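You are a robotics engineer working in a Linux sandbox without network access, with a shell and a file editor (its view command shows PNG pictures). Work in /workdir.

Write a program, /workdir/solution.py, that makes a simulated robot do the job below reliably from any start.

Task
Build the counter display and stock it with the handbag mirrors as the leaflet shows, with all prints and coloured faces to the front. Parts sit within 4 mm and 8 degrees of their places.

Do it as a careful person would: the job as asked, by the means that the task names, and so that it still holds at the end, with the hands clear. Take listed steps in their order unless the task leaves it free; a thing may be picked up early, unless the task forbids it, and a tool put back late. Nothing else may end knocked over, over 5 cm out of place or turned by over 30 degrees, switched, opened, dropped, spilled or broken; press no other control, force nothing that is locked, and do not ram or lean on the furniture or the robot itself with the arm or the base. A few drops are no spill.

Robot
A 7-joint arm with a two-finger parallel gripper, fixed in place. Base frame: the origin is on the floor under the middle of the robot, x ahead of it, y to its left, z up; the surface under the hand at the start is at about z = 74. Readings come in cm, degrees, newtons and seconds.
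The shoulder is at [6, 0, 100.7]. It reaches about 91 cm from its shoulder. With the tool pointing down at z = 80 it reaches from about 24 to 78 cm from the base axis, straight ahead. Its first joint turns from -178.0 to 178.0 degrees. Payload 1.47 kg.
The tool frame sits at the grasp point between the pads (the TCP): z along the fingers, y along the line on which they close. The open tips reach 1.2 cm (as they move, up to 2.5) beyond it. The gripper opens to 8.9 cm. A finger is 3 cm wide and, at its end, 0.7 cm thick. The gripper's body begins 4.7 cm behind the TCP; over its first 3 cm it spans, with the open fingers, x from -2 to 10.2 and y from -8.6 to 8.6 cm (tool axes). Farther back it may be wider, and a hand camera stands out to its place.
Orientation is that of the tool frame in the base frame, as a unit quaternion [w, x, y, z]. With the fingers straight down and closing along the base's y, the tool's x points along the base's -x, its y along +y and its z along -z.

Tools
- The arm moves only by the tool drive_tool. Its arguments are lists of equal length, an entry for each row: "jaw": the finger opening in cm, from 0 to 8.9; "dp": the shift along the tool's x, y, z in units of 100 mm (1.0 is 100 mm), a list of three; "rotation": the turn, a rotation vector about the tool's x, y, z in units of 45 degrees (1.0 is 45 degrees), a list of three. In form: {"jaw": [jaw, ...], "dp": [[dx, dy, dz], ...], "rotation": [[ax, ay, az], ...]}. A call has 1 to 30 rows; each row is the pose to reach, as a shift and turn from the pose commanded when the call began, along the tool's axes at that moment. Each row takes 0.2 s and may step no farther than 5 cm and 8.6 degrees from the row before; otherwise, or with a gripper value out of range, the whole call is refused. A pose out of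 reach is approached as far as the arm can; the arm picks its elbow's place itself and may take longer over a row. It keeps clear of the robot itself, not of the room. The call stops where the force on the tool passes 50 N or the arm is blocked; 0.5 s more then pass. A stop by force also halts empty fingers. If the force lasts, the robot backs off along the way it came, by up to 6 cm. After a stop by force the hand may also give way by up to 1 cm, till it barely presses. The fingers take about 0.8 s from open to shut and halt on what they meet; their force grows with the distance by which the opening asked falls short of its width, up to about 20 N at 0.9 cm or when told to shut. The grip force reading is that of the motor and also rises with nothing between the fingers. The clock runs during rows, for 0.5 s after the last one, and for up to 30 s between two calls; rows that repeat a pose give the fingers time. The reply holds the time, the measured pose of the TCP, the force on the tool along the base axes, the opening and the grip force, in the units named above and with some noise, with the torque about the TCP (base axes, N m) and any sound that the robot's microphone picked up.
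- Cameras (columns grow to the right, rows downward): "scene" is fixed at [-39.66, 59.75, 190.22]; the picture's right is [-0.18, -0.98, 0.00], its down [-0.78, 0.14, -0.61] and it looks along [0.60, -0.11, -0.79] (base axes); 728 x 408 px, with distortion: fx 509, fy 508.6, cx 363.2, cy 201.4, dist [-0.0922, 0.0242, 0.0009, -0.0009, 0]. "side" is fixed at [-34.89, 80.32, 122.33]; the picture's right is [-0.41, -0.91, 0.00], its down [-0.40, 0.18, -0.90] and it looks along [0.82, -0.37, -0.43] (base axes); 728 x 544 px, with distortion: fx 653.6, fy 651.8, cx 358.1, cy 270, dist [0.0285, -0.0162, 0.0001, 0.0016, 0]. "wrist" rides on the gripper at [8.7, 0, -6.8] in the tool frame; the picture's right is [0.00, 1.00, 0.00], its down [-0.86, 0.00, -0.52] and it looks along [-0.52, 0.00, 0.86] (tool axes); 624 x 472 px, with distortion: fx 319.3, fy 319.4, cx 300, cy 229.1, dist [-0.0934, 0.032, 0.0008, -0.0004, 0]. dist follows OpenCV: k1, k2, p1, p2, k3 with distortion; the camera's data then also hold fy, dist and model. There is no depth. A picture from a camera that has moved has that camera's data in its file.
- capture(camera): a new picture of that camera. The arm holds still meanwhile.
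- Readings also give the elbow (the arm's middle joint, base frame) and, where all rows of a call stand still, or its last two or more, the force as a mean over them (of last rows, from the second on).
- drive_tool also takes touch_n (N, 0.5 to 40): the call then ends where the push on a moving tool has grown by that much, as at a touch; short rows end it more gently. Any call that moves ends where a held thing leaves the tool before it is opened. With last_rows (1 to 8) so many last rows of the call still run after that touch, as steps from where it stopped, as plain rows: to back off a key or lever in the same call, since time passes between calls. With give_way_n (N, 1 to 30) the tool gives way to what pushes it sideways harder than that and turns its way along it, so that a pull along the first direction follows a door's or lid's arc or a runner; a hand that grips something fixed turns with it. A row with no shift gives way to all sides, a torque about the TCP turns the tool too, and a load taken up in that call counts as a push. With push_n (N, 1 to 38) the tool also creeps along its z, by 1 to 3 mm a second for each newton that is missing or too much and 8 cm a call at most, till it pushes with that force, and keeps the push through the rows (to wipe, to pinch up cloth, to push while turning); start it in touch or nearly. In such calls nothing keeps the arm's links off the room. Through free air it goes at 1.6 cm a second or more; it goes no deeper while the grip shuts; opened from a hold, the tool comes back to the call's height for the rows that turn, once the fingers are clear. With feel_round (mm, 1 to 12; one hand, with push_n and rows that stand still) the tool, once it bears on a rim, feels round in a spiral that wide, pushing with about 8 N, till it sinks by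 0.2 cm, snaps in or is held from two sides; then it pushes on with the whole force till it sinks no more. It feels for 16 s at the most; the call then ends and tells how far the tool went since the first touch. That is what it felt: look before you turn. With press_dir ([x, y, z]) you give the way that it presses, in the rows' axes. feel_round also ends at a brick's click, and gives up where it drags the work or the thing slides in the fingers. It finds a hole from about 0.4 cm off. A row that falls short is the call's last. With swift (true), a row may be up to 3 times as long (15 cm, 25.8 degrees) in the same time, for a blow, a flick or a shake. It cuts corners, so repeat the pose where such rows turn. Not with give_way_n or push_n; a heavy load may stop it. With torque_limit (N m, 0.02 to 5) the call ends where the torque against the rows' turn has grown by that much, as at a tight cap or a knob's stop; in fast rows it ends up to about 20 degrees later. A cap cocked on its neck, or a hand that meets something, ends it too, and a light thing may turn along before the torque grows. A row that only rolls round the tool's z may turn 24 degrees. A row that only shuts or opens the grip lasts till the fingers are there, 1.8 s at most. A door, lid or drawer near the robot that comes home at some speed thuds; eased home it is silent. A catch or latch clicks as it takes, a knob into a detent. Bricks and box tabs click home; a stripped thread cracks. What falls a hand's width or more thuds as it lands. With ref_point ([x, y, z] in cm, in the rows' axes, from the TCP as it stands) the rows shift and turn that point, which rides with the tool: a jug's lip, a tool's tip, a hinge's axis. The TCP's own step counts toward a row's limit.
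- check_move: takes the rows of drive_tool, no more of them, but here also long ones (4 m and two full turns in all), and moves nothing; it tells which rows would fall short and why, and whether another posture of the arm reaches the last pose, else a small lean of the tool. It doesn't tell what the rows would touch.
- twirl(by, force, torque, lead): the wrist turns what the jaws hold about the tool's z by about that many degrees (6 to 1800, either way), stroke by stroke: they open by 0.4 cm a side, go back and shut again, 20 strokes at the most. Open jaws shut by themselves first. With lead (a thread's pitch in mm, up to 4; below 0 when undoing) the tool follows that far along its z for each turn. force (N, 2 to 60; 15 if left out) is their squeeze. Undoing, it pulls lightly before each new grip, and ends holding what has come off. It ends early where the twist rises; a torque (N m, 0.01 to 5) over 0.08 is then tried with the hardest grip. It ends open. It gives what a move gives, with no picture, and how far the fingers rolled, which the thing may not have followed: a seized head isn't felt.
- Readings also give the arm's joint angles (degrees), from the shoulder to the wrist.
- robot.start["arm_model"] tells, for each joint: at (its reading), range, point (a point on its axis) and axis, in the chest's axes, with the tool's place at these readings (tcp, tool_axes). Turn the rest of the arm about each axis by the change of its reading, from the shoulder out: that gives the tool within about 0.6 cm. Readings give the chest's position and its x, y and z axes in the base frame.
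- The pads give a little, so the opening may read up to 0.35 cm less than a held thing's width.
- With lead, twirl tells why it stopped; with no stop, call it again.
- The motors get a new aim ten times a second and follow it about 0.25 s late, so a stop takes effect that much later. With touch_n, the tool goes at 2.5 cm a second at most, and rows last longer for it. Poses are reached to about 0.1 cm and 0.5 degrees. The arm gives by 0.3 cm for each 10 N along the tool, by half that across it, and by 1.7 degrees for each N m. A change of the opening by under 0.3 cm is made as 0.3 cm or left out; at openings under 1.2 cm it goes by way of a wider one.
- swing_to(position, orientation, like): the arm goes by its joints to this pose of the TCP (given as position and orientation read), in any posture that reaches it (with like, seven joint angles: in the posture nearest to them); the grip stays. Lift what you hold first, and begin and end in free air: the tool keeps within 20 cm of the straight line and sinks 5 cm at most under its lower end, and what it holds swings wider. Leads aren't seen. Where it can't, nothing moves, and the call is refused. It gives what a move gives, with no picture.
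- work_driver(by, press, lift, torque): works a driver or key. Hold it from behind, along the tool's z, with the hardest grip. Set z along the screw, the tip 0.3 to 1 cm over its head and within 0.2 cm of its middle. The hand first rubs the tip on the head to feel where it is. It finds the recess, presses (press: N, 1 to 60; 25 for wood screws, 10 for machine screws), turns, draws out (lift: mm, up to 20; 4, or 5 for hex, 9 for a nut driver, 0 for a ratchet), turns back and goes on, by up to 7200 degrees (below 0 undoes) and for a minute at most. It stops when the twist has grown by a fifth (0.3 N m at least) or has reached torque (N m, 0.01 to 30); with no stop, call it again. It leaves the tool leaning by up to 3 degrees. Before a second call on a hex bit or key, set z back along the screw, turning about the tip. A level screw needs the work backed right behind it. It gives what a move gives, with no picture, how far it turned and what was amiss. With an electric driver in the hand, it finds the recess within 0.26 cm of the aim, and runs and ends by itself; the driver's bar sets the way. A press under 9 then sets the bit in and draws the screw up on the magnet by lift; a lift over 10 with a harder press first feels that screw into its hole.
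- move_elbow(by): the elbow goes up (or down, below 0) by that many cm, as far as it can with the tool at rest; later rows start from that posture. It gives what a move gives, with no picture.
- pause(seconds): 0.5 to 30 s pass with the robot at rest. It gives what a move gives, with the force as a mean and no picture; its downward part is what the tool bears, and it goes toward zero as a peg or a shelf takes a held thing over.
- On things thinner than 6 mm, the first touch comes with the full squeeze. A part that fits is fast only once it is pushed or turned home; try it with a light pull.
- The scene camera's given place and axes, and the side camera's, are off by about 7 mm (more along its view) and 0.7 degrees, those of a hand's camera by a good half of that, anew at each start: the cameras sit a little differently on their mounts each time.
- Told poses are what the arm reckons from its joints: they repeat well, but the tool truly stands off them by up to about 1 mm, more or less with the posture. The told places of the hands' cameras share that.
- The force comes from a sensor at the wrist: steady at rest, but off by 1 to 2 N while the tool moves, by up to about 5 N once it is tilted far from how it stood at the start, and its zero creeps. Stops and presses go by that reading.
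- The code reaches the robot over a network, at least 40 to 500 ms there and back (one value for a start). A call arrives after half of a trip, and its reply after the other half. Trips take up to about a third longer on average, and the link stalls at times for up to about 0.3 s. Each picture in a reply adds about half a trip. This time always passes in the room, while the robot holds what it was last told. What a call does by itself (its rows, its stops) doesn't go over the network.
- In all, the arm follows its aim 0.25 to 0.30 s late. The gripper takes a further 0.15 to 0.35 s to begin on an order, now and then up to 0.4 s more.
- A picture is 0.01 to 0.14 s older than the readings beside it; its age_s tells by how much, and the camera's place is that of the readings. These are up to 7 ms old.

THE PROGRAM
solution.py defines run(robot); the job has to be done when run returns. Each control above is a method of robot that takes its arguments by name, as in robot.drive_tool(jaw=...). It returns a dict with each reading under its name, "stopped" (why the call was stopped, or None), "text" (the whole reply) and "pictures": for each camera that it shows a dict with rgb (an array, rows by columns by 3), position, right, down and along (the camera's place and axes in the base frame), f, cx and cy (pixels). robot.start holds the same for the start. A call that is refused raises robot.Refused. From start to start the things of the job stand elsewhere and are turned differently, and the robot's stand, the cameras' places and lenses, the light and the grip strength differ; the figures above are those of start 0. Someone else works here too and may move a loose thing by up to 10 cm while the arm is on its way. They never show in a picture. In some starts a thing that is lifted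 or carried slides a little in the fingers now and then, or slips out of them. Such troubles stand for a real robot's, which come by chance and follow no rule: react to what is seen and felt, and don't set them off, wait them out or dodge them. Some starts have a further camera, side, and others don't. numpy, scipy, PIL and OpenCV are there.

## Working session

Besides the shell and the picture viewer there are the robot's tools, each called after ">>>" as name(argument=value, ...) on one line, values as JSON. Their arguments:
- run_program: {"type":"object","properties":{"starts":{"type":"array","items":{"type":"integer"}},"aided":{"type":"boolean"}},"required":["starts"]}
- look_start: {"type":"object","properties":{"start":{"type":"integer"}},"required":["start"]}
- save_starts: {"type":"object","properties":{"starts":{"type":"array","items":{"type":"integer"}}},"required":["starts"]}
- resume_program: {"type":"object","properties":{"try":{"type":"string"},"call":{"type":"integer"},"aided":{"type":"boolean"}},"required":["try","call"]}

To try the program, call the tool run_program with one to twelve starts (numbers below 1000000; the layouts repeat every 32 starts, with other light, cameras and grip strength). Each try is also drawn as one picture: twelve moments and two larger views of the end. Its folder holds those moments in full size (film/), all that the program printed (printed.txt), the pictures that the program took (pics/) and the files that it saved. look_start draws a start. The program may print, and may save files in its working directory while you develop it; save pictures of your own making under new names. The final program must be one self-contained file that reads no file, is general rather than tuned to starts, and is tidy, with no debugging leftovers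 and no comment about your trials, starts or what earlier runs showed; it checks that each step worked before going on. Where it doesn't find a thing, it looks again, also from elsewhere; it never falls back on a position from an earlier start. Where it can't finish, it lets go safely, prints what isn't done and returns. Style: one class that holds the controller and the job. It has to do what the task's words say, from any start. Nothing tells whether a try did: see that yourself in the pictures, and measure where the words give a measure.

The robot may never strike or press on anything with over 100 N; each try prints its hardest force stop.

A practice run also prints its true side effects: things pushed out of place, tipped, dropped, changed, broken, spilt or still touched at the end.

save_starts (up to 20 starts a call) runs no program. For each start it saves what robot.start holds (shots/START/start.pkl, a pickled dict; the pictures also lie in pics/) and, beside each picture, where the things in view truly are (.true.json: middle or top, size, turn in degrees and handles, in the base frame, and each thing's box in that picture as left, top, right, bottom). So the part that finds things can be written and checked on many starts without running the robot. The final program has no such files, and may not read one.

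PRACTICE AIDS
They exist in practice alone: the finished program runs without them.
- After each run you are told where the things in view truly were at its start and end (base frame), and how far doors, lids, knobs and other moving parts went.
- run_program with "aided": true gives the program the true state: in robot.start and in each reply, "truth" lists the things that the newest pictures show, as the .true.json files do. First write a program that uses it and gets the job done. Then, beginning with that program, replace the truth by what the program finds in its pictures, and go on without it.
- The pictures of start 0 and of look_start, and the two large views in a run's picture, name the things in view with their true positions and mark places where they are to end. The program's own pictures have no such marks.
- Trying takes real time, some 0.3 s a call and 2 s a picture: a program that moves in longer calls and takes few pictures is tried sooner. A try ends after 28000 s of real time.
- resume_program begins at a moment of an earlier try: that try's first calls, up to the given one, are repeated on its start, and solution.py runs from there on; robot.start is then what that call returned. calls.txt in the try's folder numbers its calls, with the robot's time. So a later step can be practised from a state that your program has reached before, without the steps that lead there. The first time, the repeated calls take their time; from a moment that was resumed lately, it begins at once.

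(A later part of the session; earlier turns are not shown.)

```bash
cd /workdir && ls -la . dev tmp && wc -l dev/*.py && cat dev/core.py
```

```text
.:
total 80
drwxr-xr-x  9 agent agent  4096 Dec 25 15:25 .
drwxr-xr-x 22 root  root   4096 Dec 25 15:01 ..
drwxr-xr-x  2 agent agent  4096 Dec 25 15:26 __pycache__
drwxr-xr-x  2 agent agent  4096 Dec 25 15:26 dev
drwxr-xr-x  2 agent agent  4096 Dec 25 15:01 pics
drwxr-xr-x  8 agent agent  4096 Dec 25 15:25 runs
drwxr-xr-x 34 agent agent  4096 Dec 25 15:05 shots
-rw-r--r--  1 agent agent 37563 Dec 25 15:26 solution.py
drwxr-xr-x  3 agent agent  4096 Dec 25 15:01 start0
drwxr-xr-x  3 agent agent  4096 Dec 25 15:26 tmp

dev:
total 108
drwxr-xr-x 2 agent agent  4096 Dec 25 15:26 .
drwxr-xr-x 9 agent agent  4096 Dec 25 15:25 ..
-rwxr-xr-x 1 agent agent   196 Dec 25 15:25 build.sh
-rw-r--r-- 1 agent agent 32766 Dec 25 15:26 core.py
-rw-r--r-- 1 agent agent  1795 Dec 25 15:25 exp1.py
-rw-r--r-- 1 agent agent   176 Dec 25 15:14 h16.npy
-rw-r--r-- 1 agent agent  3002 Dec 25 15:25 hooks.py
-rw-r--r-- 1 agent agent  5242 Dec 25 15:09 lib0.py
-rw-r--r-- 1 agent agent   761 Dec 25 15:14 m1.py
-rw-r--r-- 1 agent agent   614 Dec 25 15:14 m2.py
-rw-r--r-- 1 agent agent  3050 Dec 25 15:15 m3.py
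-rw-r--r-- 1 agent agent  1345 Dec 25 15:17 m4.py
-rw-r--r-- 1 agent agent   442 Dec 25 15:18 m5.py
-rw-r--r-- 1 agent agent   319 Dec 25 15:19 m6.py
-rw-r--r-- 1 agent agent  2877 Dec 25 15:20 m7.py
-rw-r--r-- 1 agent agent  5305 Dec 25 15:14 meas.py
-rw-r--r-- 1 agent agent  1706 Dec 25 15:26 mock.py
-rw-r--r-- 1 agent agent   601 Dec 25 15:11 sheet.py

tmp:
total 16324
drwxr-xr-x 3 agent agent    4096 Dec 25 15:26 .
drwxr-xr-x 9 agent agent    4096 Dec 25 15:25 ..
-rw-r--r-- 1 agent agent 1062249 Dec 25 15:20 a.png
-rw-r--r-- 1 agent agent  436500 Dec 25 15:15 b.png
-rw-r--r-- 1 agent agent  232736 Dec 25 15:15 c.png
-rw-r--r-- 1 agent agent     691 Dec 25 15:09 kin.py
-rw-r--r-- 1 agent agent 3584088 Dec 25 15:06 m0.png
-rw-r--r-- 1 agent agent 3795949 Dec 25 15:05 m1.png
-rw-r--r-- 1 agent agent 3810002 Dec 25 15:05 m2.png
-rw-r--r-- 1 agent agent 3745510 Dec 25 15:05 m3.png
drwxr-xr-x 2 agent agent    4096 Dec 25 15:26 mk
-rw-r--r-- 1 agent agent     664 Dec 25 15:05 mont.py
-rw-r--r-- 1 agent agent     605 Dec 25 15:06 mont2.py
-rw-r--r-- 1 agent agent    1152 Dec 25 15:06 tab.py
-rw-r--r-- 1 agent agent     800 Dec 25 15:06 tri.py
  651 dev/core.py
   26 dev/exp1.py
   47 dev/hooks.py
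   94 dev/lib0.py
   11 dev/m1.py
   10 dev/m2.py
   43 dev/m3.py
   18 dev/m4.py
    9 dev/m5.py
    6 dev/m6.py
   31 dev/m7.py
   84 dev/meas.py
   29 dev/mock.py
   10 dev/sheet.py
 1069 total
"""Build the counter display and stock it with the handbag mirrors.

Lengths are in cm and poses are 4 x 4 matrices. Every thing has a model: sampled edges that
are fitted to the pictures, and boxes for occlusion and collision tests. A model's z is up and
its front (print, coloured face, low step) looks along its -y.
"""
from itertools import product
from types import SimpleNamespace

import cv2
import numpy as np
from scipy.spatial import cKDTree
from scipy.spatial.transform import Rotation

DEG = np.pi / 180


# ---------------------------------------------------------------- poses and boxes

def twist(d):
    """Pose from a shift and a rotation vector."""
    pose = np.eye(4)
    pose[:3, :3] = cv2.Rodrigues(np.array(d[3:], float))[0]
    pose[:3, 3] = d[:3]
    return pose


def untwist(pose):
    return np.r_[pose[:3, 3], Rotation.from_matrix(pose[:3, :3]).as_rotvec()]


def frame(x=0.0, y=0.0, z=0.0, yaw=0.0):
    return twist([x, y, z, 0, 0, yaw * DEG])


def turn(axis, degrees):
    return twist(np.r_[0, 0, 0, np.eye(3)["xyz".index(axis)] * degrees * DEG])


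def inv(pose):
    return np.linalg.inv(pose)


def apply(pose, points):
    return np.asarray(points, float) @ pose[:3, :3].T + pose[:3, 3]


def unit(v):
    return v / np.maximum(np.linalg.norm(v, axis=-1, keepdims=True), 1e-9)


def heading(v):
    return np.arctan2(v[1], v[0]) / DEG


def apart(a, b):
    """Distance (cm) and angle (degrees) between two poses."""
    d = untwist(inv(a) @ b)
    return np.linalg.norm(d[:3]), np.linalg.norm(d[3:]) / DEG


def between(a, b, shares):
    d = untwist(inv(a) @ b)
    return [a @ twist(d * s) for s in shares]


def box(x0, x1, y0, y1, z0, z1):
    """A box, as the map from the cube with corners at +-1."""
    lo, hi = np.array([x0, y0, z0], float), np.array([x1, y1, z1], float)
    return frame(*(lo + hi) / 2) @ np.diag(np.r_[np.abs(hi - lo) / 2, 1])


def beam(a, b, radius):
    """A box round the stretch from a to b."""
    z = unit(b - a)
    x = unit(np.cross(z, [0.01, 0.02, 1.0]))
    pose = np.eye(4)
    pose[:3] = np.c_[x * radius, np.cross(z, x) * radius, (b - a) / 2 + z * radius * 0.7, (a + b) / 2]
    return pose


def gap_between(first, second, far=6.0):
    """Smallest gap between two sets of boxes (separating axes); below 0 where they overlap."""
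    if not len(first) or not len(second):
        return far
    span_a, span_b = (np.abs(s[:, :3, :3]).sum(2) for s in (first, second))
    rough = np.abs(first[:, None, :3, 3] - second[None, :, :3, 3]) - span_a[:, None] - span_b[None]
    i, j = np.nonzero(rough.max(2) < far)
    if not len(i):
        return far
    a, b = (s[:, :3, :3].transpose(0, 2, 1) for s in (first[i], second[j]))
    axes = unit(np.concatenate([a, b, np.cross(a[:, :, None], b[:, None]).reshape(-1, 9, 3)], 1))
    gaps = np.abs(axes @ (first[i, :3, 3] - second[j, :3, 3])[:, :, None])[..., 0]
    gaps -= np.abs(axes @ np.concatenate([a, b], 1).transpose(0, 2, 1)).sum(2)
    gaps[np.linalg.norm(axes, axis=2) < 0.5] = -np.inf
    return min(far, gaps.max(1).min())


def grown(boxes, by):
    boxes = np.array(boxes).reshape(-1, 4, 4)
    half = np.linalg.norm(boxes[:, :3, :3], axis=1, keepdims=True)
    boxes[:, :3, :3] *= np.maximum(half + by, 0.01) / half
    return boxes


def hidden(points, eye, boxes):
    """Which points lie behind one of the boxes, as seen from the eye."""
    if not len(boxes) or not len(points):
        return np.zeros(len(points), bool)
    into = np.linalg.inv(boxes)
    start = (into[:, :3, :3] @ eye + into[:, :3, 3])[:, :, None]
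    way = into[:, :3, :3] @ (points - eye).T
    way[np.abs(way) < 1e-9] = 1e-9
    near, far = (-1 - start) / way, (1 - start) / way
    enter, leave = np.minimum(near, far).max(1), np.maximum(near, far).min(1)
    return ((enter < leave) & (enter < 1) & (leave > 0)).any(0)


# ---------------------------------------------------------------- models
# An edge sample is a row of point, tangent and radius; the radius is 0 on a sharp edge and,
# on a round bar, the signed distance from its axis to the outline.

def line(a, b, pitch=0.5, radius=0.0):
    a, b = np.array(a, float), np.array(b, float)
    n = max(1, int(np.linalg.norm(b - a) / pitch))
    shares = (np.arange(n)[:, None] + 0.75) / (n + 0.5)
    return np.c_[a + (b - a) * shares, np.tile(unit(b - a), (n, 1)), np.full(n, radius)]


def chain(points, pitch=0.5, radius=0.0):
    return np.vstack([line(a, b, pitch, radius) for a, b in zip(points[:-1], points[1:])])


def bar(points, radius, pitch=0.5):
    return np.vstack([chain(points, pitch, radius), chain(points, pitch, -radius)])


def rim(x, y, z, length, width, pitch=0.5):
    corners = [(-1, -1), (1, -1), (1, 1), (-1, 1), (-1, -1)]
    return chain([(x + i * length / 2, y + j * width / 2, z) for i, j in corners], pitch)


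def ring(x, y, z, radius, n=16):
    a = np.arange(n) * 2 * np.pi / n
    return np.c_[x + radius * np.cos(a), y + radius * np.sin(a), np.full(n, z), -np.sin(a), np.cos(a), 0 * a, 0 * a]


def slab(length, width, z0, z1, pitch=0.7):
    uprights = [line((i * length / 2, j * width / 2, z0), (i * length / 2, j * width / 2, z1), pitch)
                for i, j in product((-1, 1), repeat=2)]
    return np.vstack([rim(0, 0, z1, length, width, pitch), rim(0, 0, z0, length, width, 2 * pitch)] + uprights)


def moved(pose, edges):
    return np.c_[apply(pose, edges[:, :3]), edges[:, 3:6] @ pose[:3, :3].T, edges[:, 6]]


def model(edges, boxes, solid=None):
    """boxes lie within the thing and hide what is behind; solid encloses it."""
    return SimpleNamespace(edges=np.vstack(edges), boxes=np.array(boxes), solid=np.array(solid or boxes))


def plate(length, width, height, marks):
    return model([slab(length, width, 0, height)] + marks, [box(-length / 2, length / 2, -width / 2, width / 2, 0, height)])


def side_model():
    outline = [(-6.3, 0), (-6.3, 1.9), (-2.1, 1.9), (-2.1, 4.9), (2.1, 4.9), (2.1, 7.9), (6.3, 7.9), (6.3, 0),
               (3, 0), (3, -1.05), (-3, -1.05), (-3, 0), (-6.3, 0)]
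    edges = [chain([(x, y, z) for y, z in outline], 0.35) for x in (-0.4, 0.4)]
    edges += [line((-0.4, y, z), (0.4, y, z), 0.19) for y, z in outline[:-1]]
    boxes = [box(-0.4, 0.4, -3, 3, -1.2, 0.5)]
    for y, z in LEDGES:
        boxes += [box(-0.4, 0.4, y - 2.1, 6.3, 0, z), box(-0.4, 0.4, y - 0.5, y + 0.5, z - 0.5, z + 0.85)]
        edges += [rim(0, y, z + 0.82, 0.8, 1.0, 0.25)]
        edges += [line((-0.4, y + d, z), (0.4, y + d, z), 0.19) for d in (-0.5, 0.5)]
    return model(edges, boxes)


def post_model():
    edges = [bar([(0, 0, 0.2), (0, 0, 16.2)], 0.7), bar([(0, 0, 16.5), (0, 0, 19.0)], 0.32, 0.3),
             ring(0, 0, 0.15, 0.7, 24), ring(0, 0, 16.25, 0.68)]
    return model(edges, [box(-0.5, 0.5, -0.5, 0.5, 0, 16.3), box(-0.22, 0.22, -0.22, 0.22, 16, 19.3)],
                 [box(-0.68, 0.68, -0.68, 0.68, 0, 16.3), box(-0.32, 0.32, -0.32, 0.32, 16, 19.3)])


def header_model():
    edges = [line((-7.7, y, z), (7.7, y, z)) for y in (-0.25, 0.25) for z in (0, 5.5)]
    for x in (-8.5, 8.5):
        edges += [bar([(x, 0, 0.1), (x, 0, 5.4)], 0.7), ring(x, 0, 5.47, 0.69), ring(x, 0, 0.05, 0.69)]
    board = [box(-8, 8, -0.25, 0.25, 0, 5.5)]
    return model(edges, *(board + [box(x - r, x + r, -r, r, 0, 5.5) for x in (-8.5, 8.5)] for r in (0.5, 0.7)))


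def mirror_model(half_outline):
    outline = half_outline + [(-x, z) for x, z in half_outline[::-1]]
    arch = [(1.55 * np.cos(a), 0.25, 3.3 + 2.65 * np.sin(a)) for a in np.linspace(0.15, np.pi - 0.15, 15)]
    edges = [chain([(x, y, z) for x, z in outline], 0.25) for y in (-0.48, 0.48)] + [bar(arch, 0.15, 0.3)]
    boxes = [box(-x + 0.1, x - 0.1, -0.48, 0.48, 0.1, z - 0.1) for x, z in half_outline if x > 0.5 and z > 1]
    return model(edges, boxes, [box(-2.9, 2.9, -0.5, 0.5, 0, 3.5), box(-1.7, 1.7, 0.1, 0.4, 3.5, 6.1)])


def card_model(width):
    lean = turn("x", -29)
    outline = [(-width / 2, 0, 0), (width / 2, 0, 0), (width / 2, 0, 29.7), (-width / 2, 0, 29.7), (-width / 2, 0, 0)]
    return model([moved(lean, chain(outline, 1.0))], [lean @ box(-width / 2, width / 2, 0, 2, 0, 29.7)],
                 [lean @ box(-width / 2, width / 2, 0, 12, 0, 29.7)])


LEDGES = [(-4.2, 1.9), (0.0, 4.9), (4.2, 7.9)]
DECK = 2.1
MODELS = {
    "base": plate(27, 20, DECK, [rim(x, 0, DECK, 0.96, 6.16, 0.3) for x in (-11.2, 11.2)]
                  + [rim(0, -8.2, DECK, 8.16, 0.54, 0.4)] + [ring(x, 8, DECK, 0.78, 20) for x in (-8.5, 8.5)]),
    "step": plate(25, 3.6, 1.8, [rim(x, 0, 1.8, 6.02, 1.18, 0.35) for x in (-6.7, 0, 6.7)]
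                  + [rim(x, 0, 1.8, 0.96, 1.16, 0.3) for x in (-11.2, 11.2)]),
    "parts rack": plate(20, 14, 2.4, []),
    "mirror rack": plate(24, 12.5, 1.6, [rim(x, y, 1.6, 6.2, 1.3) for x in (-7.5, 0, 7.5) for y in (-4.2, 0, 4.2)]),
    "sign rack": plate(21.5, 9, 1.8, [rim(0, 2.2, 1.8, 18.8, 1.6)]),
    "ticket": model([slab(8, 0.37, 0, 3.2, 0.15)], [box(-4, 4, -0.185, 0.185, 0, 3.2)]),
    "side": side_model(),
    "post": post_model(),
    "header": header_model(),
    "yellow": mirror_model([(0, 0), (2.5, 0), (2.8, 0.3), (2.6, 3.1), (2.35, 3.35), (0, 3.35)]),
    "blue": mirror_model([(0, 0), (2.5, 0), (2.8, 0.3), (2.7, 1.6), (2.2, 2.6), (1.2, 3.2), (0, 3.35)]),
    "pink": mirror_model([(0, 0), (2.5, 0), (2.8, 0.3), (2.75, 1.5), (2.2, 2.9), (1.5, 3.35), (0, 3.35)]),
    "leaflet": card_model(42),
    "plan": card_model(21),
}

# The hand camera's place on the tool.
MOUNT = frame(8.66, 0, -6.85) @ turn("y", -31.16) @ turn("z", 90)


def finger_reach(gap):
    """How far the finger tips stand beyond the TCP."""
    return np.sqrt(5.5 ** 2 - (gap / 2 - 0.9) ** 2) - 3.0


def hand_boxes(gap):
    """The gripper in the tool frame; the first eight boxes are the fingers and their links."""
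    tip, pad = finger_reach(gap), gap / 2
    boxes = []
    for width, out, z0, z1 in ((1.52, 0.72, -1.3, 0), (1.52, 1.28, -4.0, -1.3), (1.75, 2.1, -5.2, -3.9), (1.75, 3.3, -6.2, -5.2)):
        boxes += [box(-width, width, s * pad, s * (pad + out), tip + z0, tip + z1) for s in (-1, 1)]
    links = 5.1 + 0.4 * gap
    boxes += [box(-1.75, 1.75, s * pad, s * links, -8.5, tip - 6.2) for s in (-1, 1)]
    return np.array(boxes + [
        box(-2.1, 2.1, -5.3, 5.3, -7.7, -4.7), box(-3.2, 3.2, -5.0, 5.0, -11, -7.7), box(-3.9, 3.9, -4.7, 4.7, -25, -11),
        box(-5.6, -3.3, -1.8, 1.8, -12.4, -8.2), box(7.2, 10.9, -2.2, 2.2, -9.9, -5.9), box(3.3, 9, -1.2, 1.2, -13.5, -8.5)])


def downward(azimuth, tilt=0.0):
    """Tool orientation: the camera looks towards azimuth, and the fingers lean that way by tilt."""
    return turn("z", azimuth) @ turn("y", 180 - tilt)
< truncated lines 338-491 >
... as the arm's reach needs."""
        if pose[2, 3] >= height:
            return pose, joints
        inward = unit((self.shoulder - pose[:3, 3]) * [1, 1, 0])
        for draw in range(0, 28, 3):
            lifted = frame(*inward * draw + [0, 0, height - pose[2, 3]]) @ pose
            found = self.inverse(lifted, joints)
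            if found is not None and found[3] > min(joints[3] - 0.05, 0.5):
                return lifted, found
        return None, None

    def route(self, goal, end):
        """Lift-off pose and joints, and those over the goal, of the lowest clear swing; or None."""
        obstacles, best = self.obstacles(), (0.0, None)
        ends = [min(1.5, self.clearance([p], obstacles) - 0.3) for p in (self.tool, goal)]
        for height in np.arange(min(self.tool[2, 3], goal[2, 3]), self.table + 56, 4.0):
            (start, first), (over, last) = self.raised(self.tool, self.joints, height), self.raised(goal, end, height)
            if start is None or over is None:
                continue
            if any(self.clearance(between(low, high, np.linspace(0, 1, 14)), obstacles) < need
                   for low, high, need in zip((self.tool, goal), (start, over), ends)):
                continue
            postures = np.linspace(first, last, 3 + int(np.abs((last - first) * [1, 1, 1, 1, 0.5, 0.5, 0.3]).max() / 0.03))
            room = min(self.clearance([self.forward(q)[0] for q in postures], obstacles),
                       self.link_clearance(postures[::3], obstacles) + 1)
            if room > 4.0:
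                return start, first, over, last
            if room > best[0] + 0.5:
                best = room, (start, first, over, last)
        return best[1]

    def swing(self, goal, end):
        """Go by the joints, in legs short enough to stay close to the planned arc."""
        legs = int(np.abs(end - self.joints)[:4].max() / (65 * DEG)) + 1
        for joints in np.linspace(self.joints, end, legs + 1)[1:]:
            pose = goal if np.allclose(joints, end) else self.forward(joints)[0]
            x, y, z, w = Rotation.from_matrix(pose[:3, :3]).as_quat().tolist()
            try:
                self.take_reply(self.robot.swing_to(position=pose[:3, 3].tolist(), orientation=[w, x, y, z],
                                                    like=(joints / DEG).tolist()))
            except self.robot.Refused:
                n = int(np.abs(joints - self.joints).sum() / (4 * DEG)) + 2
                self.follow([self.forward(q)[0] for q in np.linspace(self.joints, joints, n)[1:]])
            if self.stopped:
                return False
        return True

    def travel(self, goal):
        """Bring the hand to the goal, clear of everything that is known."""
        end = self.posture(goal)
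        if end is None:
            raise Trouble("a pose is out of reach")
        obstacles = self.obstacles()
        need = min(2.0, self.clearance([self.tool, goal], obstacles) - 0.3)
        if np.abs(end - self.joints).max() < 35 * DEG and \
                self.clearance(between(self.tool, goal, np.linspace(0, 1, 20)), obstacles) > need:
            done = self.glide(goal)
        else:
            route = self.route(goal, end)
            if route is None:
                raise Trouble("there is no clear way")
            start, _, over, last = route
            done = (apart(self.tool, start)[0] < 0.3 or self.glide(start)) and self.swing(over, last) and self.glide(goal)
        if not done or apart(self.tool, goal)[0] > 1.0:
            raise Trouble(f"the arm did not arrive ({self.stopped})")

    # ------------------------------------------------------------ pictures and model fitting

    def view_from(self, picture, on_hand):
        told = np.eye(4)
        u, _, vt = np.linalg.svd(np.array([picture["right"], picture["down"], picture["along"]]).T)
        told[:3] = np.c_[u @ vt, picture["position"]]
        rgb = np.asarray(picture["rgb"])
        linear = cv2.GaussianBlur((rgb.astype(np.float32) / 255) ** 2.2, (0, 0), 0.65)
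        return SimpleNamespace(
            rgb=rgb, linear=linear, told=told, on_hand=on_hand, tool=told @ inv(MOUNT) if on_hand else self.tool,
            gap=self.gap, focal=np.array([picture["f"], picture.get("fy", picture["f"])]),
            centre=np.array([picture["cx"], picture["cy"]]), dist=picture.get("dist", np.zeros(5)), maps=None)

    def snap(self, camera="wrist"):
        view = self.view_from(self.robot.capture(camera=camera)["pictures"][camera], camera == "wrist")
        self.hand.rel = view.tool
        return view

    def camera(self, view):
        return view.told @ self.mount_error if view.on_hand else view.told

    def project(self, view, points, border=3):
        """Pixels of the points, and which of them are in the picture."""
        local = apply(inv(self.camera(view)), points)
        x, y = (local[..., k] / np.maximum(local[..., 2], 0.1) for k in (0, 1))
        k1, k2, p1, p2 = view.dist[:4]
        r = np.minimum(x * x + y * y, 4)
        gain = 1 + k1 * r + k2 * r * r
        pixels = np.stack([x * gain + 2 * p1 * x * y + p2 * (r + 2 * x * x),
                           y * gain + p1 * (r + 2 * y * y) + 2 * p2 * x * y], -1) * view.focal + view.centre
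        size = np.array(view.rgb.shape[1::-1])
        return pixels, (local[..., 2] > 1) & ((pixels > border) & (pixels < size - 1 - border)).all(-1)

    def blockers(self, view, but=()):
        """Boxes that hide things in this view."""
        boxes = [view.tool @ grown(hand_boxes(view.gap)[:-2], 0.12)]
        for thing in self.things:
            if not any(thing is b for b in but):
                pose = view.tool @ thing.rel if thing.on is self.hand else self.pose(thing)
                boxes.append(pose @ grown(thing.model.boxes, 0.08))
        return np.concatenate(boxes)

    def outline(self, view, edges, boxes):
        """The edge samples that the view shows: points, pixels, normals and pixel gradients."""
        camera = self.camera(view)
        points = edges[:, :3] + edges[:, 6:] * unit(np.cross(edges[:, 3:6], edges[:, :3] - camera[:3, 3]))
        pixels, shown = self.project(view, points, 5)
        along = self.project(view, points + 0.01 * edges[:, 3:6])[0] - pixels
        scale = 0.01 * view.focal[0] / np.linalg.norm(points - camera[:3, 3], axis=1)
        shown &= np.linalg.norm(along, axis=1) > 0.2 * scale
        shown[shown] = ~hidden(points[shown], camera[:3, 3], boxes)
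        points, pixels, normals = points[shown], pixels[shown], unit(along[shown]) @ [[0, 1], [-1, 0]]
        trust = np.ones(len(points))
        if len(points):
            i, j = cKDTree(pixels).query_pairs(7, output_type="ndarray").T
            across = np.abs(((pixels[i] - pixels[j]) * normals[i]).sum(1))
            crowded = (np.abs((normals[i] * normals[j]).sum(1)) > 0.97) & (across > 0.5) & (across < 2.8)
            trust[np.r_[i[crowded], j[crowded]]] = 0.2
        slope = np.stack([self.project(view, points + 0.01 * axis)[0] - pixels for axis in np.eye(3)], 2) / 0.01
        return SimpleNamespace(points=points, pixels=pixels, normals=normals, slope=slope, trust=trust)

    @staticmethod
    def pixel_motion(seen, axes):
        """Pixel shift of each sample per unit of shift and turn along the given frame's axes."""
        spin = np.cross(axes[:3, :3].T[None], (seen.points - axes[:3, 3])[:, None]).transpose(0, 2, 1)
        return np.concatenate([seen.slope @ axes[:3, :3], seen.slope @ spin], 2)

    @staticmethod
    def nearest_edges(view, seen, reach):
        """Offset (px) along each normal to the likeliest edge in the picture, and its strength, 0 to 1."""
        steps = np.arange(-np.ceil(reach) - 1, np.ceil(reach) + 1.1, 0.5)
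        across = seen.pixels[:, None] + seen.normals[:, None] * steps[:, None]
        along = seen.normals[:, None] @ [[0, 1], [-1, 0]]
        profile = sum(cv2.remap(view.linear, (across + k * along).astype(np.float32), None, cv2.INTER_LINEAR,
                                borderMode=cv2.BORDER_REPLICATE) for k in (-2, -1, 0, 1, 2)) / 5
        rise = profile[:, 2:] - profile[:, :-2]
        contrast = 116 * np.linalg.norm(rise / (profile[:, 2:-2].max(1, keepdims=True) * 0.1 + profile[:, 1:-1] + 0.004) ** 0.545, axis=2)
        rise, steps = np.linalg.norm(rise, axis=2), steps[1:-1]
        peak = (rise[:, 1:-1] >= rise[:, :-2]) & (rise[:, 1:-1] > rise[:, 2:])
        merit = peak * contrast[:, 1:-1] / (contrast[:, 1:-1] + 20) * np.exp(-(steps[1:-1] / reach) ** 2)
        rows, best = np.arange(len(merit)), merit.argmax(1) + 1
        before, top, after = (rise[rows, best + k] for k in (-1, 0, 1))
        offset = steps[best] + np.clip(0.25 * (before - after) / np.minimum(before - 2 * top + after, -1e-9), -0.5, 0.5)
        strength = contrast[rows, best] * (merit.max(1) > 0)
        return offset, strength ** 2 / (strength ** 2 + 25)

    @staticmethod
    def edge_maps(view):
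        """Edge evidence for eight directions of the normal, at three degrees of blur."""
        if view.maps is None:
            image = cv2.GaussianBlur(view.rgb.astype(np.float32), (0, 0), 0.9)
            gx, gy = (cv2.Sobel(image, cv2.CV_32F, *d, scale=1 / 8) for d in ((1, 0), (0, 1)))
            xx, xy, yy = (gx * gx).sum(2), (gx * gy).sum(2), (gy * gy).sum(2)
            angle, strength = np.arctan2(2 * xy, xx - yy), (xx + yy) / (xx + yy + 60)
            view.maps = np.empty((3, 8, *angle.shape), np.float16)
            for k in range(8):
                layer = strength * np.clip(np.cos(angle - k * np.pi / 4), 0, 1) ** 3
                clutter = cv2.blur(layer, (31, 31))
                for level, blur in enumerate((4.0, 2.0, 0.8)):
                    view.maps[level, k] = cv2.GaussianBlur(layer, (0, 0), blur) - 0.7 * clutter
        return view.maps

    def best_shift(self, sights, spread):
        """Search the spread for the small motion that lays the samples on the most edges."""
        tracks = []
        for view, seen, motion in sights:
            pick = self.random.permutation(len(motion))[:160]
            layer = np.round(np.arctan2(*seen.normals[pick].T[::-1]) / (np.pi / 8)).astype(int) % 8
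            tracks.append((self.edge_maps(view), layer, seen.pixels[pick], motion[pick], seen.trust[pick] ** 0.3))
        total = sum(track[4].sum() for track in tracks)
        shifts = np.r_[np.zeros((1, 6)), self.random.uniform(-2.2, 2.2, (4000, 6)) * spread]
        for level, keep, scatter in ((0, 60, 0.35), (1, 30, 0.18), (1, 15, 0.08), (2, 8, 0.04), (2, 1, 0)):
            score = -0.004 * ((shifts / spread) ** 2).sum(1)
            for maps, layer, pixels, motion, trust in tracks:
                spots = np.clip(pixels[:, :, None] + motion @ shifts.T + 0.5, 0, np.array(maps.shape[:1:-1])[:, None] - 1).astype(int)
                score += trust @ maps[level, layer[:, None], spots[:, 1], spots[:, 0]].astype(np.float32) / total
            shifts = shifts[np.argsort(-score)[:keep]]
            best = shifts[0]
            shifts = np.r_[shifts, np.repeat(shifts, 1500 // keep, 0) + self.random.normal(0, scatter, (1500 // keep * keep, 6)) * spread]
        return best

    def fit(self, group, views, spread, axes=None, start=None, calibrate=False):
        """Fit group[0], with the other things of the group riding along, to the views.

        spread is the doubt in its pose (cm and degrees) along the axes, which are its own
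        unless given; for a held thing, poses are in the tool frame. Returns the pose, the share
        of edges found, how many were in sight, and the doubt that remains.
        """
        thing, held = group[0], group[0].on is self.hand
        rels = [inv(self.pose(thing)) @ self.pose(t) for t in group]
        edges = np.vstack([moved(rel, t.model.edges) for rel, t in zip(rels, group)])
        boxes = grown(np.concatenate([rel @ t.model.boxes for rel, t in zip(rels, group)]), -0.015)
        pose = prior = start if start is not None else thing.rel if held else self.pose(thing)
        axes = prior if axes is None else axes
        spread = np.array(spread, float) * [1, 1, 1, DEG, DEG, DEG]
        doubt = np.r_[spread, 0.4, 0.4, 0.5, 0.6 * DEG, 0.6 * DEG, 0.6 * DEG] if calibrate else spread
        others = [self.blockers(view, group) for view in views]

        def sights():
            for view, blockers in zip(views, others):
                origin = view.tool if held else np.eye(4)
                seen = self.outline(view, moved(origin @ pose, edges), np.concatenate([origin @ pose @ boxes, blockers]))
                if len(seen.points):
                    yield view, seen, self.pixel_motion(seen, origin @ axes)

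        first = list(sights())
        if sum(len(motion) for _, _, motion in first) < 12:
            return SimpleNamespace(pose=pose, share=0.0, count=0, doubt=np.diag(spread ** 2))
        if max(np.percentile(np.linalg.norm(motion * spread, axis=(1, 2)), 80) for _, _, motion in first) > 2.5:
            pose = axes @ twist(self.best_shift(first, spread)) @ inv(axes) @ pose
        for reach in (12, 9, 6, 4, 3, 2, 2) if calibrate else (4, 3, 2, 1.6, 1.6):
            rows, offsets, weights, trust = [np.zeros((0, len(doubt)))], [[]], [[]], [[]]
            for view, seen, motion in sights():
                if calibrate:
                    motion = np.concatenate([motion, -self.pixel_motion(seen, self.camera(view))], 2)
                offset, strength = self.nearest_edges(view, seen, reach)
                rows.append((seen.normals[:, :, None] * motion).sum(1))
                offsets.append(offset), weights.append(strength), trust.append(seen.trust)
            rows, offsets, weights, trust = (np.concatenate(v) for v in (rows, offsets, weights, trust))
            drift = np.r_[untwist(inv(axes) @ pose @ inv(prior) @ axes), untwist(self.mount_error)][:len(doubt)]
            step = np.zeros(len(doubt))
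            for _ in range(4):
                miss = offsets - rows @ step
                weight = weights * trust / (1 + (miss / (0.3 * reach)) ** 2) ** 1.5 / (0.6 ** 2 * max(1, len(rows) / 150))
                normal = rows.T @ (rows * weight[:, None]) + np.diag(doubt ** -2)
                step = np.linalg.solve(normal, rows.T @ (weight * offsets) - drift / doubt ** 2)
            pose = axes @ twist(step[:6]) @ inv(axes) @ pose
            if calibrate:
                self.mount_error = self.mount_error @ twist(step[6:])
        share = (trust * weights * np.exp(-(miss / 1.1) ** 4)).sum() / max(trust.sum(), 1)
        return SimpleNamespace(pose=pose, share=share, count=len(rows), doubt=np.linalg.inv(normal)[:6, :6])

    def vantage(self, target, azimuth, pitch, distance):
        """Tool pose from which the hand camera looks at the target, pitch degrees down."""
        tool = downward(azimuth, 58.84 - pitch)
        camera = tool @ MOUNT
        return frame(*(np.asarray(target) - camera[:3, 2] * distance - camera[:3, 3])) @ tool
```

```bash
cd /workdir && cat dev/hooks.py dev/exp1.py dev/build.sh dev/mock.py tmp/tab.py
```

```text
# ======== development hooks
import pickle, time, os
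np.set_printoptions(precision=3, suppress=True, linewidth=170)
def p6(T):
    d = untwist(T); return np.round(np.r_[d[:3], d[3:] / DEG], 2).tolist()
class Dev(DisplayBuilder):
    nv = 0
    def take_reply(self, r):
        self.last = r
        extra = [l for l in r['text'].split('\n') if l.split(':')[0] not in r or 'sound' in l.split(':')[0] or 'heard' in l]
        if extra or r['stopped']: print('   reply t', r['t'], r['stopped'], extra)
        return super().take_reply(r)
    def snap(self, camera='wrist'):
        v = super().snap(camera); v.n = self.nv; self.nv += 1
        os.makedirs('v', exist_ok=True)
        ix = lambda t: None if t is None else -1 if t is self.hand else [i for i, u in enumerate(self.things) if u is t][0]
        pickle.dump(dict(view={k: x for k, x in vars(v).items() if k not in ('linear', 'maps')}, mount=self.mount_error, table=self.table, t=self.last['t'],
                         things=[(t.kind, t.rel, ix(t.on), t.placed) for t in self.things]), open(f'v/{v.n:03d}.pkl', 'wb'))
        return v
    def fit(self, group, views, spread, axes=None, start=None, calibrate=False):
        t0 = time.time(); th = group[0]
        before = start if start is not None else th.rel if th.on is self.hand else self.pose(th)
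        r = super().fit(group, views, spread, axes, start, calibrate)
        ax = before if axes is None else axes
        if getattr(self, 'quiet', 0): return r
        print(f"   fit {th.kind}{'*' if th.on is self.hand else ''}+{len(group)-1} v{[getattr(v,'n',-1) for v in views]} share {r.share:.2f} n {r.count} d {p6(inv(ax) @ r.pose @ inv(before) @ ax)} sd {np.round(np.sqrt(np.diag(r.doubt))/[1,1,1,DEG,DEG,DEG],2).tolist()} {time.time()-t0:.1f}s")
        return r
    def from_truth(self):
        import sys; sys.path.insert(0, '/workdir/tmp')
        T = self.robot.start['truth']
        T = T if isinstance(T, list) else T['things']
        g = lambda n: [t for t in T if t['name'] == n]
        P = lambda t, z=None: frame(t['centre'][0], t['centre'][1], t['foot_top_z'][0] if z is None else z, t['yaw'])
        self.base = self.add('base', P(g('display base')[0]))
        for t in g('slotted step'): self.add('step', P(t))
        s = sorted(g('stepped side'), key=lambda t: t['centre'][1])[0]
        r = self.add('parts rack', P(s, 74) @ frame(-7))
        for x in (7, 2): self.add('side', frame(x, 0, 2.6), r)
        for x, y in ((-3.5, -1), (-6.7, 3.8)): self.add('post', frame(x, y, .6), r)
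        r = self.add('sign rack', P(g('price ticket')[0], 74) @ frame(0, 2.5)); self.add('ticket', frame(0, -2.5, .9), r)
        self.add('header', P(g('header sign')[0]))
        M = g('handbag mirror'); c = np.mean([t['centre'] for t in M], 0)
        r = self.add('mirror rack', frame(c[0], c[1], 74, M[0]['yaw']) @ frame(3.75))
        for k, y in (('yellow', -4.2), ('blue', 0), ('pink', 4.2)):
            for x in (7.5, 0, -7.5): self.add(k, frame(x, y, .6), r)
def run(robot):
    b = Dev(robot); b.from_truth()
    b.add('leaflet', frame(68.36, -19.45, 74, -78.66)); b.add('plan', frame(69.3, 17, 74, -85))
    c = b.pose(b.base)[:3, 3] + [0, 0, 2]; V = []
    for az, pitch, d in ((40, 50, 27), (100, 80, 27), (180, 55, 24), (-100, 60, 30)):
        b.travel(b.vantage(c, az, pitch, d)); V.append(b.snap())
    r = b.fit([b.base], V, (.2, .2, .3, .1, .1, .7), calibrate=True); b.base.rel = r.pose
    print(p6(b.mount_error), p6(r.pose)); b.table = r.pose[2, 3]
    G = lambda k: [t for t in b.things if t.kind == k]
    rack = G('mirror rack')[0]; top = G('step')[1]
    for kind, slot in (('yellow', -6.7), ('blue', 0), ('pink', 6.7)):
        m = G(kind)[0]
        grip = frame(0, 0.25, 3.75 + finger_reach(3.4)) @ downward(90)
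        b.set_jaw(4.8)
        b.travel(b.pose(m) @ frame(z=8) @ grip); v = b.snap()
        r = b.fit([rack] + b.riders(rack), [v], (.3, .3, .05, .1, .1, 1)); rack.rel = r.pose
        b.glide(b.pose(m) @ grip, 1.5); b.snap()
        b.set_jaw(0); print('gap', b.gap, b.last['grip_force'], b.force, b.last['moment']); b.snap()
        b.put(m, b.pose(m), b.hand)
        b.glide(frame(z=2) @ b.tool, .3); print('gap', b.gap, b.force); b.glide(frame(z=6) @ b.tool); b.snap()
        b.travel(b.pose(top) @ frame(slot, 0, 3) @ grip); v = b.snap(); print('gap', b.gap, b.force)
        r = b.fit([top], [v], (.2, .2, .05, .1, .1, 1)); top.rel = r.pose
        r = b.fit([m], [v], (.1, .1, .1, 2, 5, 2), axes=np.eye(4))
        b.glide(b.pose(top) @ frame(slot, 0, 2.1) @ grip); v = b.snap()
        b.glide(b.pose(top) @ frame(slot, 0, 0.1) @ grip, .1, touch_n=3); print('seated', p6(inv(b.pose(top)) @ b.pose(m)), b.force); b.snap()
        b.set_jaw(4.8); b.put(m, b.pose(m), None); b.glide(frame(z=6) @ b.tool); b.snap()
#!/bin/bash
cd /workdir
if [ -n "$1" ]; then cat dev/core.py dev/hooks.py dev/$1.py > solution.py; else cp dev/core.py solution.py; fi
python3 -m py_compile solution.py && wc -l solution.py; date
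"""kinematic stand-in for the robot: moves exactly, pictures are the start's"""
import pickle, sys, numpy as np
sys.path.insert(0,'/workdir/tmp'); sys.path.insert(0,'/workdir/dev')
import core as C
from core import *
from tab import truth
class Mock:
    class Refused(Exception): pass
    def __init__(s,n):
        s.start=pickle.load(open(f'/workdir/shots/{n}/start.pkl','rb')); s.start['truth']=truth(n)
        s.k=C.DisplayBuilder(s); s.q=s.k.joints.copy(); s.T=s.k.forward(s.q)[0]; s.gap=8.9; s.t=0; s.width=0
    def reply(s):
        x,y,z,w=Rotation.from_matrix(s.T[:3,:3]).as_quat()
        return {'t':round(s.t,1),'text':'t: 0','stopped':None,'position':s.T[:3,3].tolist(),'orientation':[w,x,y,z],'joint angles':(s.q/DEG).tolist(),'finger_gap':s.gap,'ft_force':[0,0,0],'moment':[0,0,0],'grip_force':0}
    def drive_tool(s,jaw,dp,rotation,**k):
        assert len(jaw)<=30; O=s.T
        for d,r in zip(dp,rotation):
            T=O@twist(np.r_[np.array(d)*10,np.array(r)*45*DEG]); a,b=apart(s.T,T); assert a<5 and b<8.6,(a,b); s.T=T; s.t+=.2
        q=s.k.inverse(s.T,s.q)
        if q is None: print('   MOCK: unreachable',s.T[:3,3])
        else: s.q=q
        s.gap=max(jaw[-1],s.width if jaw[-1]==0 else 0); s.t+=.7; return s.reply()
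    def swing_to(s,position,orientation,like):
        w,x,y,z=orientation; s.T=twist(np.r_[position,Rotation.from_quat([x,y,z,w]).as_rotvec()]); q=np.array(like)*DEG; s.t+=1+np.abs(q-s.q).max()/.5; s.q=q; return s.reply()
    def capture(s,camera):
        p=dict(s.start['pictures'][camera])
        if camera=='wrist':
            c=s.T@MOUNT; p.update(position=c[:3,3],right=c[:3,0],down=c[:3,1],along=c[:3,2])
        return {'pictures':{camera:p}}
import json,glob,numpy as np
def truth(s):
    T={}
    for f in glob.glob(f'shots/{s}/pics/*.true.json'):
        for t in json.load(open(f))['things']:
            T[(t['name'],tuple(t['centre']))]=t
    return list(T.values())
if __name__=='__main__':
  names=set()
  for s in range(32):
    T=truth(s)
    o=f'{s:2d} '
    for n in ['display base','stepped side','sign post','slotted step','header sign','price ticket']:
        o+=n.split()[-1][:4]+':'
        for t in T:
            names.add((t['name'],tuple(t['size'])))
            if t['name']==n:
                c=t['centre']; o+=f"({np.hypot(c[0],c[1]):.0f}@{np.degrees(np.arctan2(c[1],c[0])):.0f},{t['yaw']:.0f})" if n!='sign post' else f"({np.hypot(c[0],c[1]):.0f})"
        o+=' '
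    M=[t for t in T if t['name']=='handbag mirror']
    o+=f"mir {len(M)} r {min(np.hypot(*t['centre'][:2]) for t in M):.0f}-{max(np.hypot(*t['centre'][:2]) for t in M):.0f} @{np.mean([np.degrees(np.arctan2(t['centre'][1],t['centre'][0])) for t in M]):.0f} yaw {set(t['yaw'] for t in M)}" if M else ''
    o+=' z0 %s'%[t['foot_top_z'] for t in T if t['name']=='display base']
    print(o)
  print(names)
```

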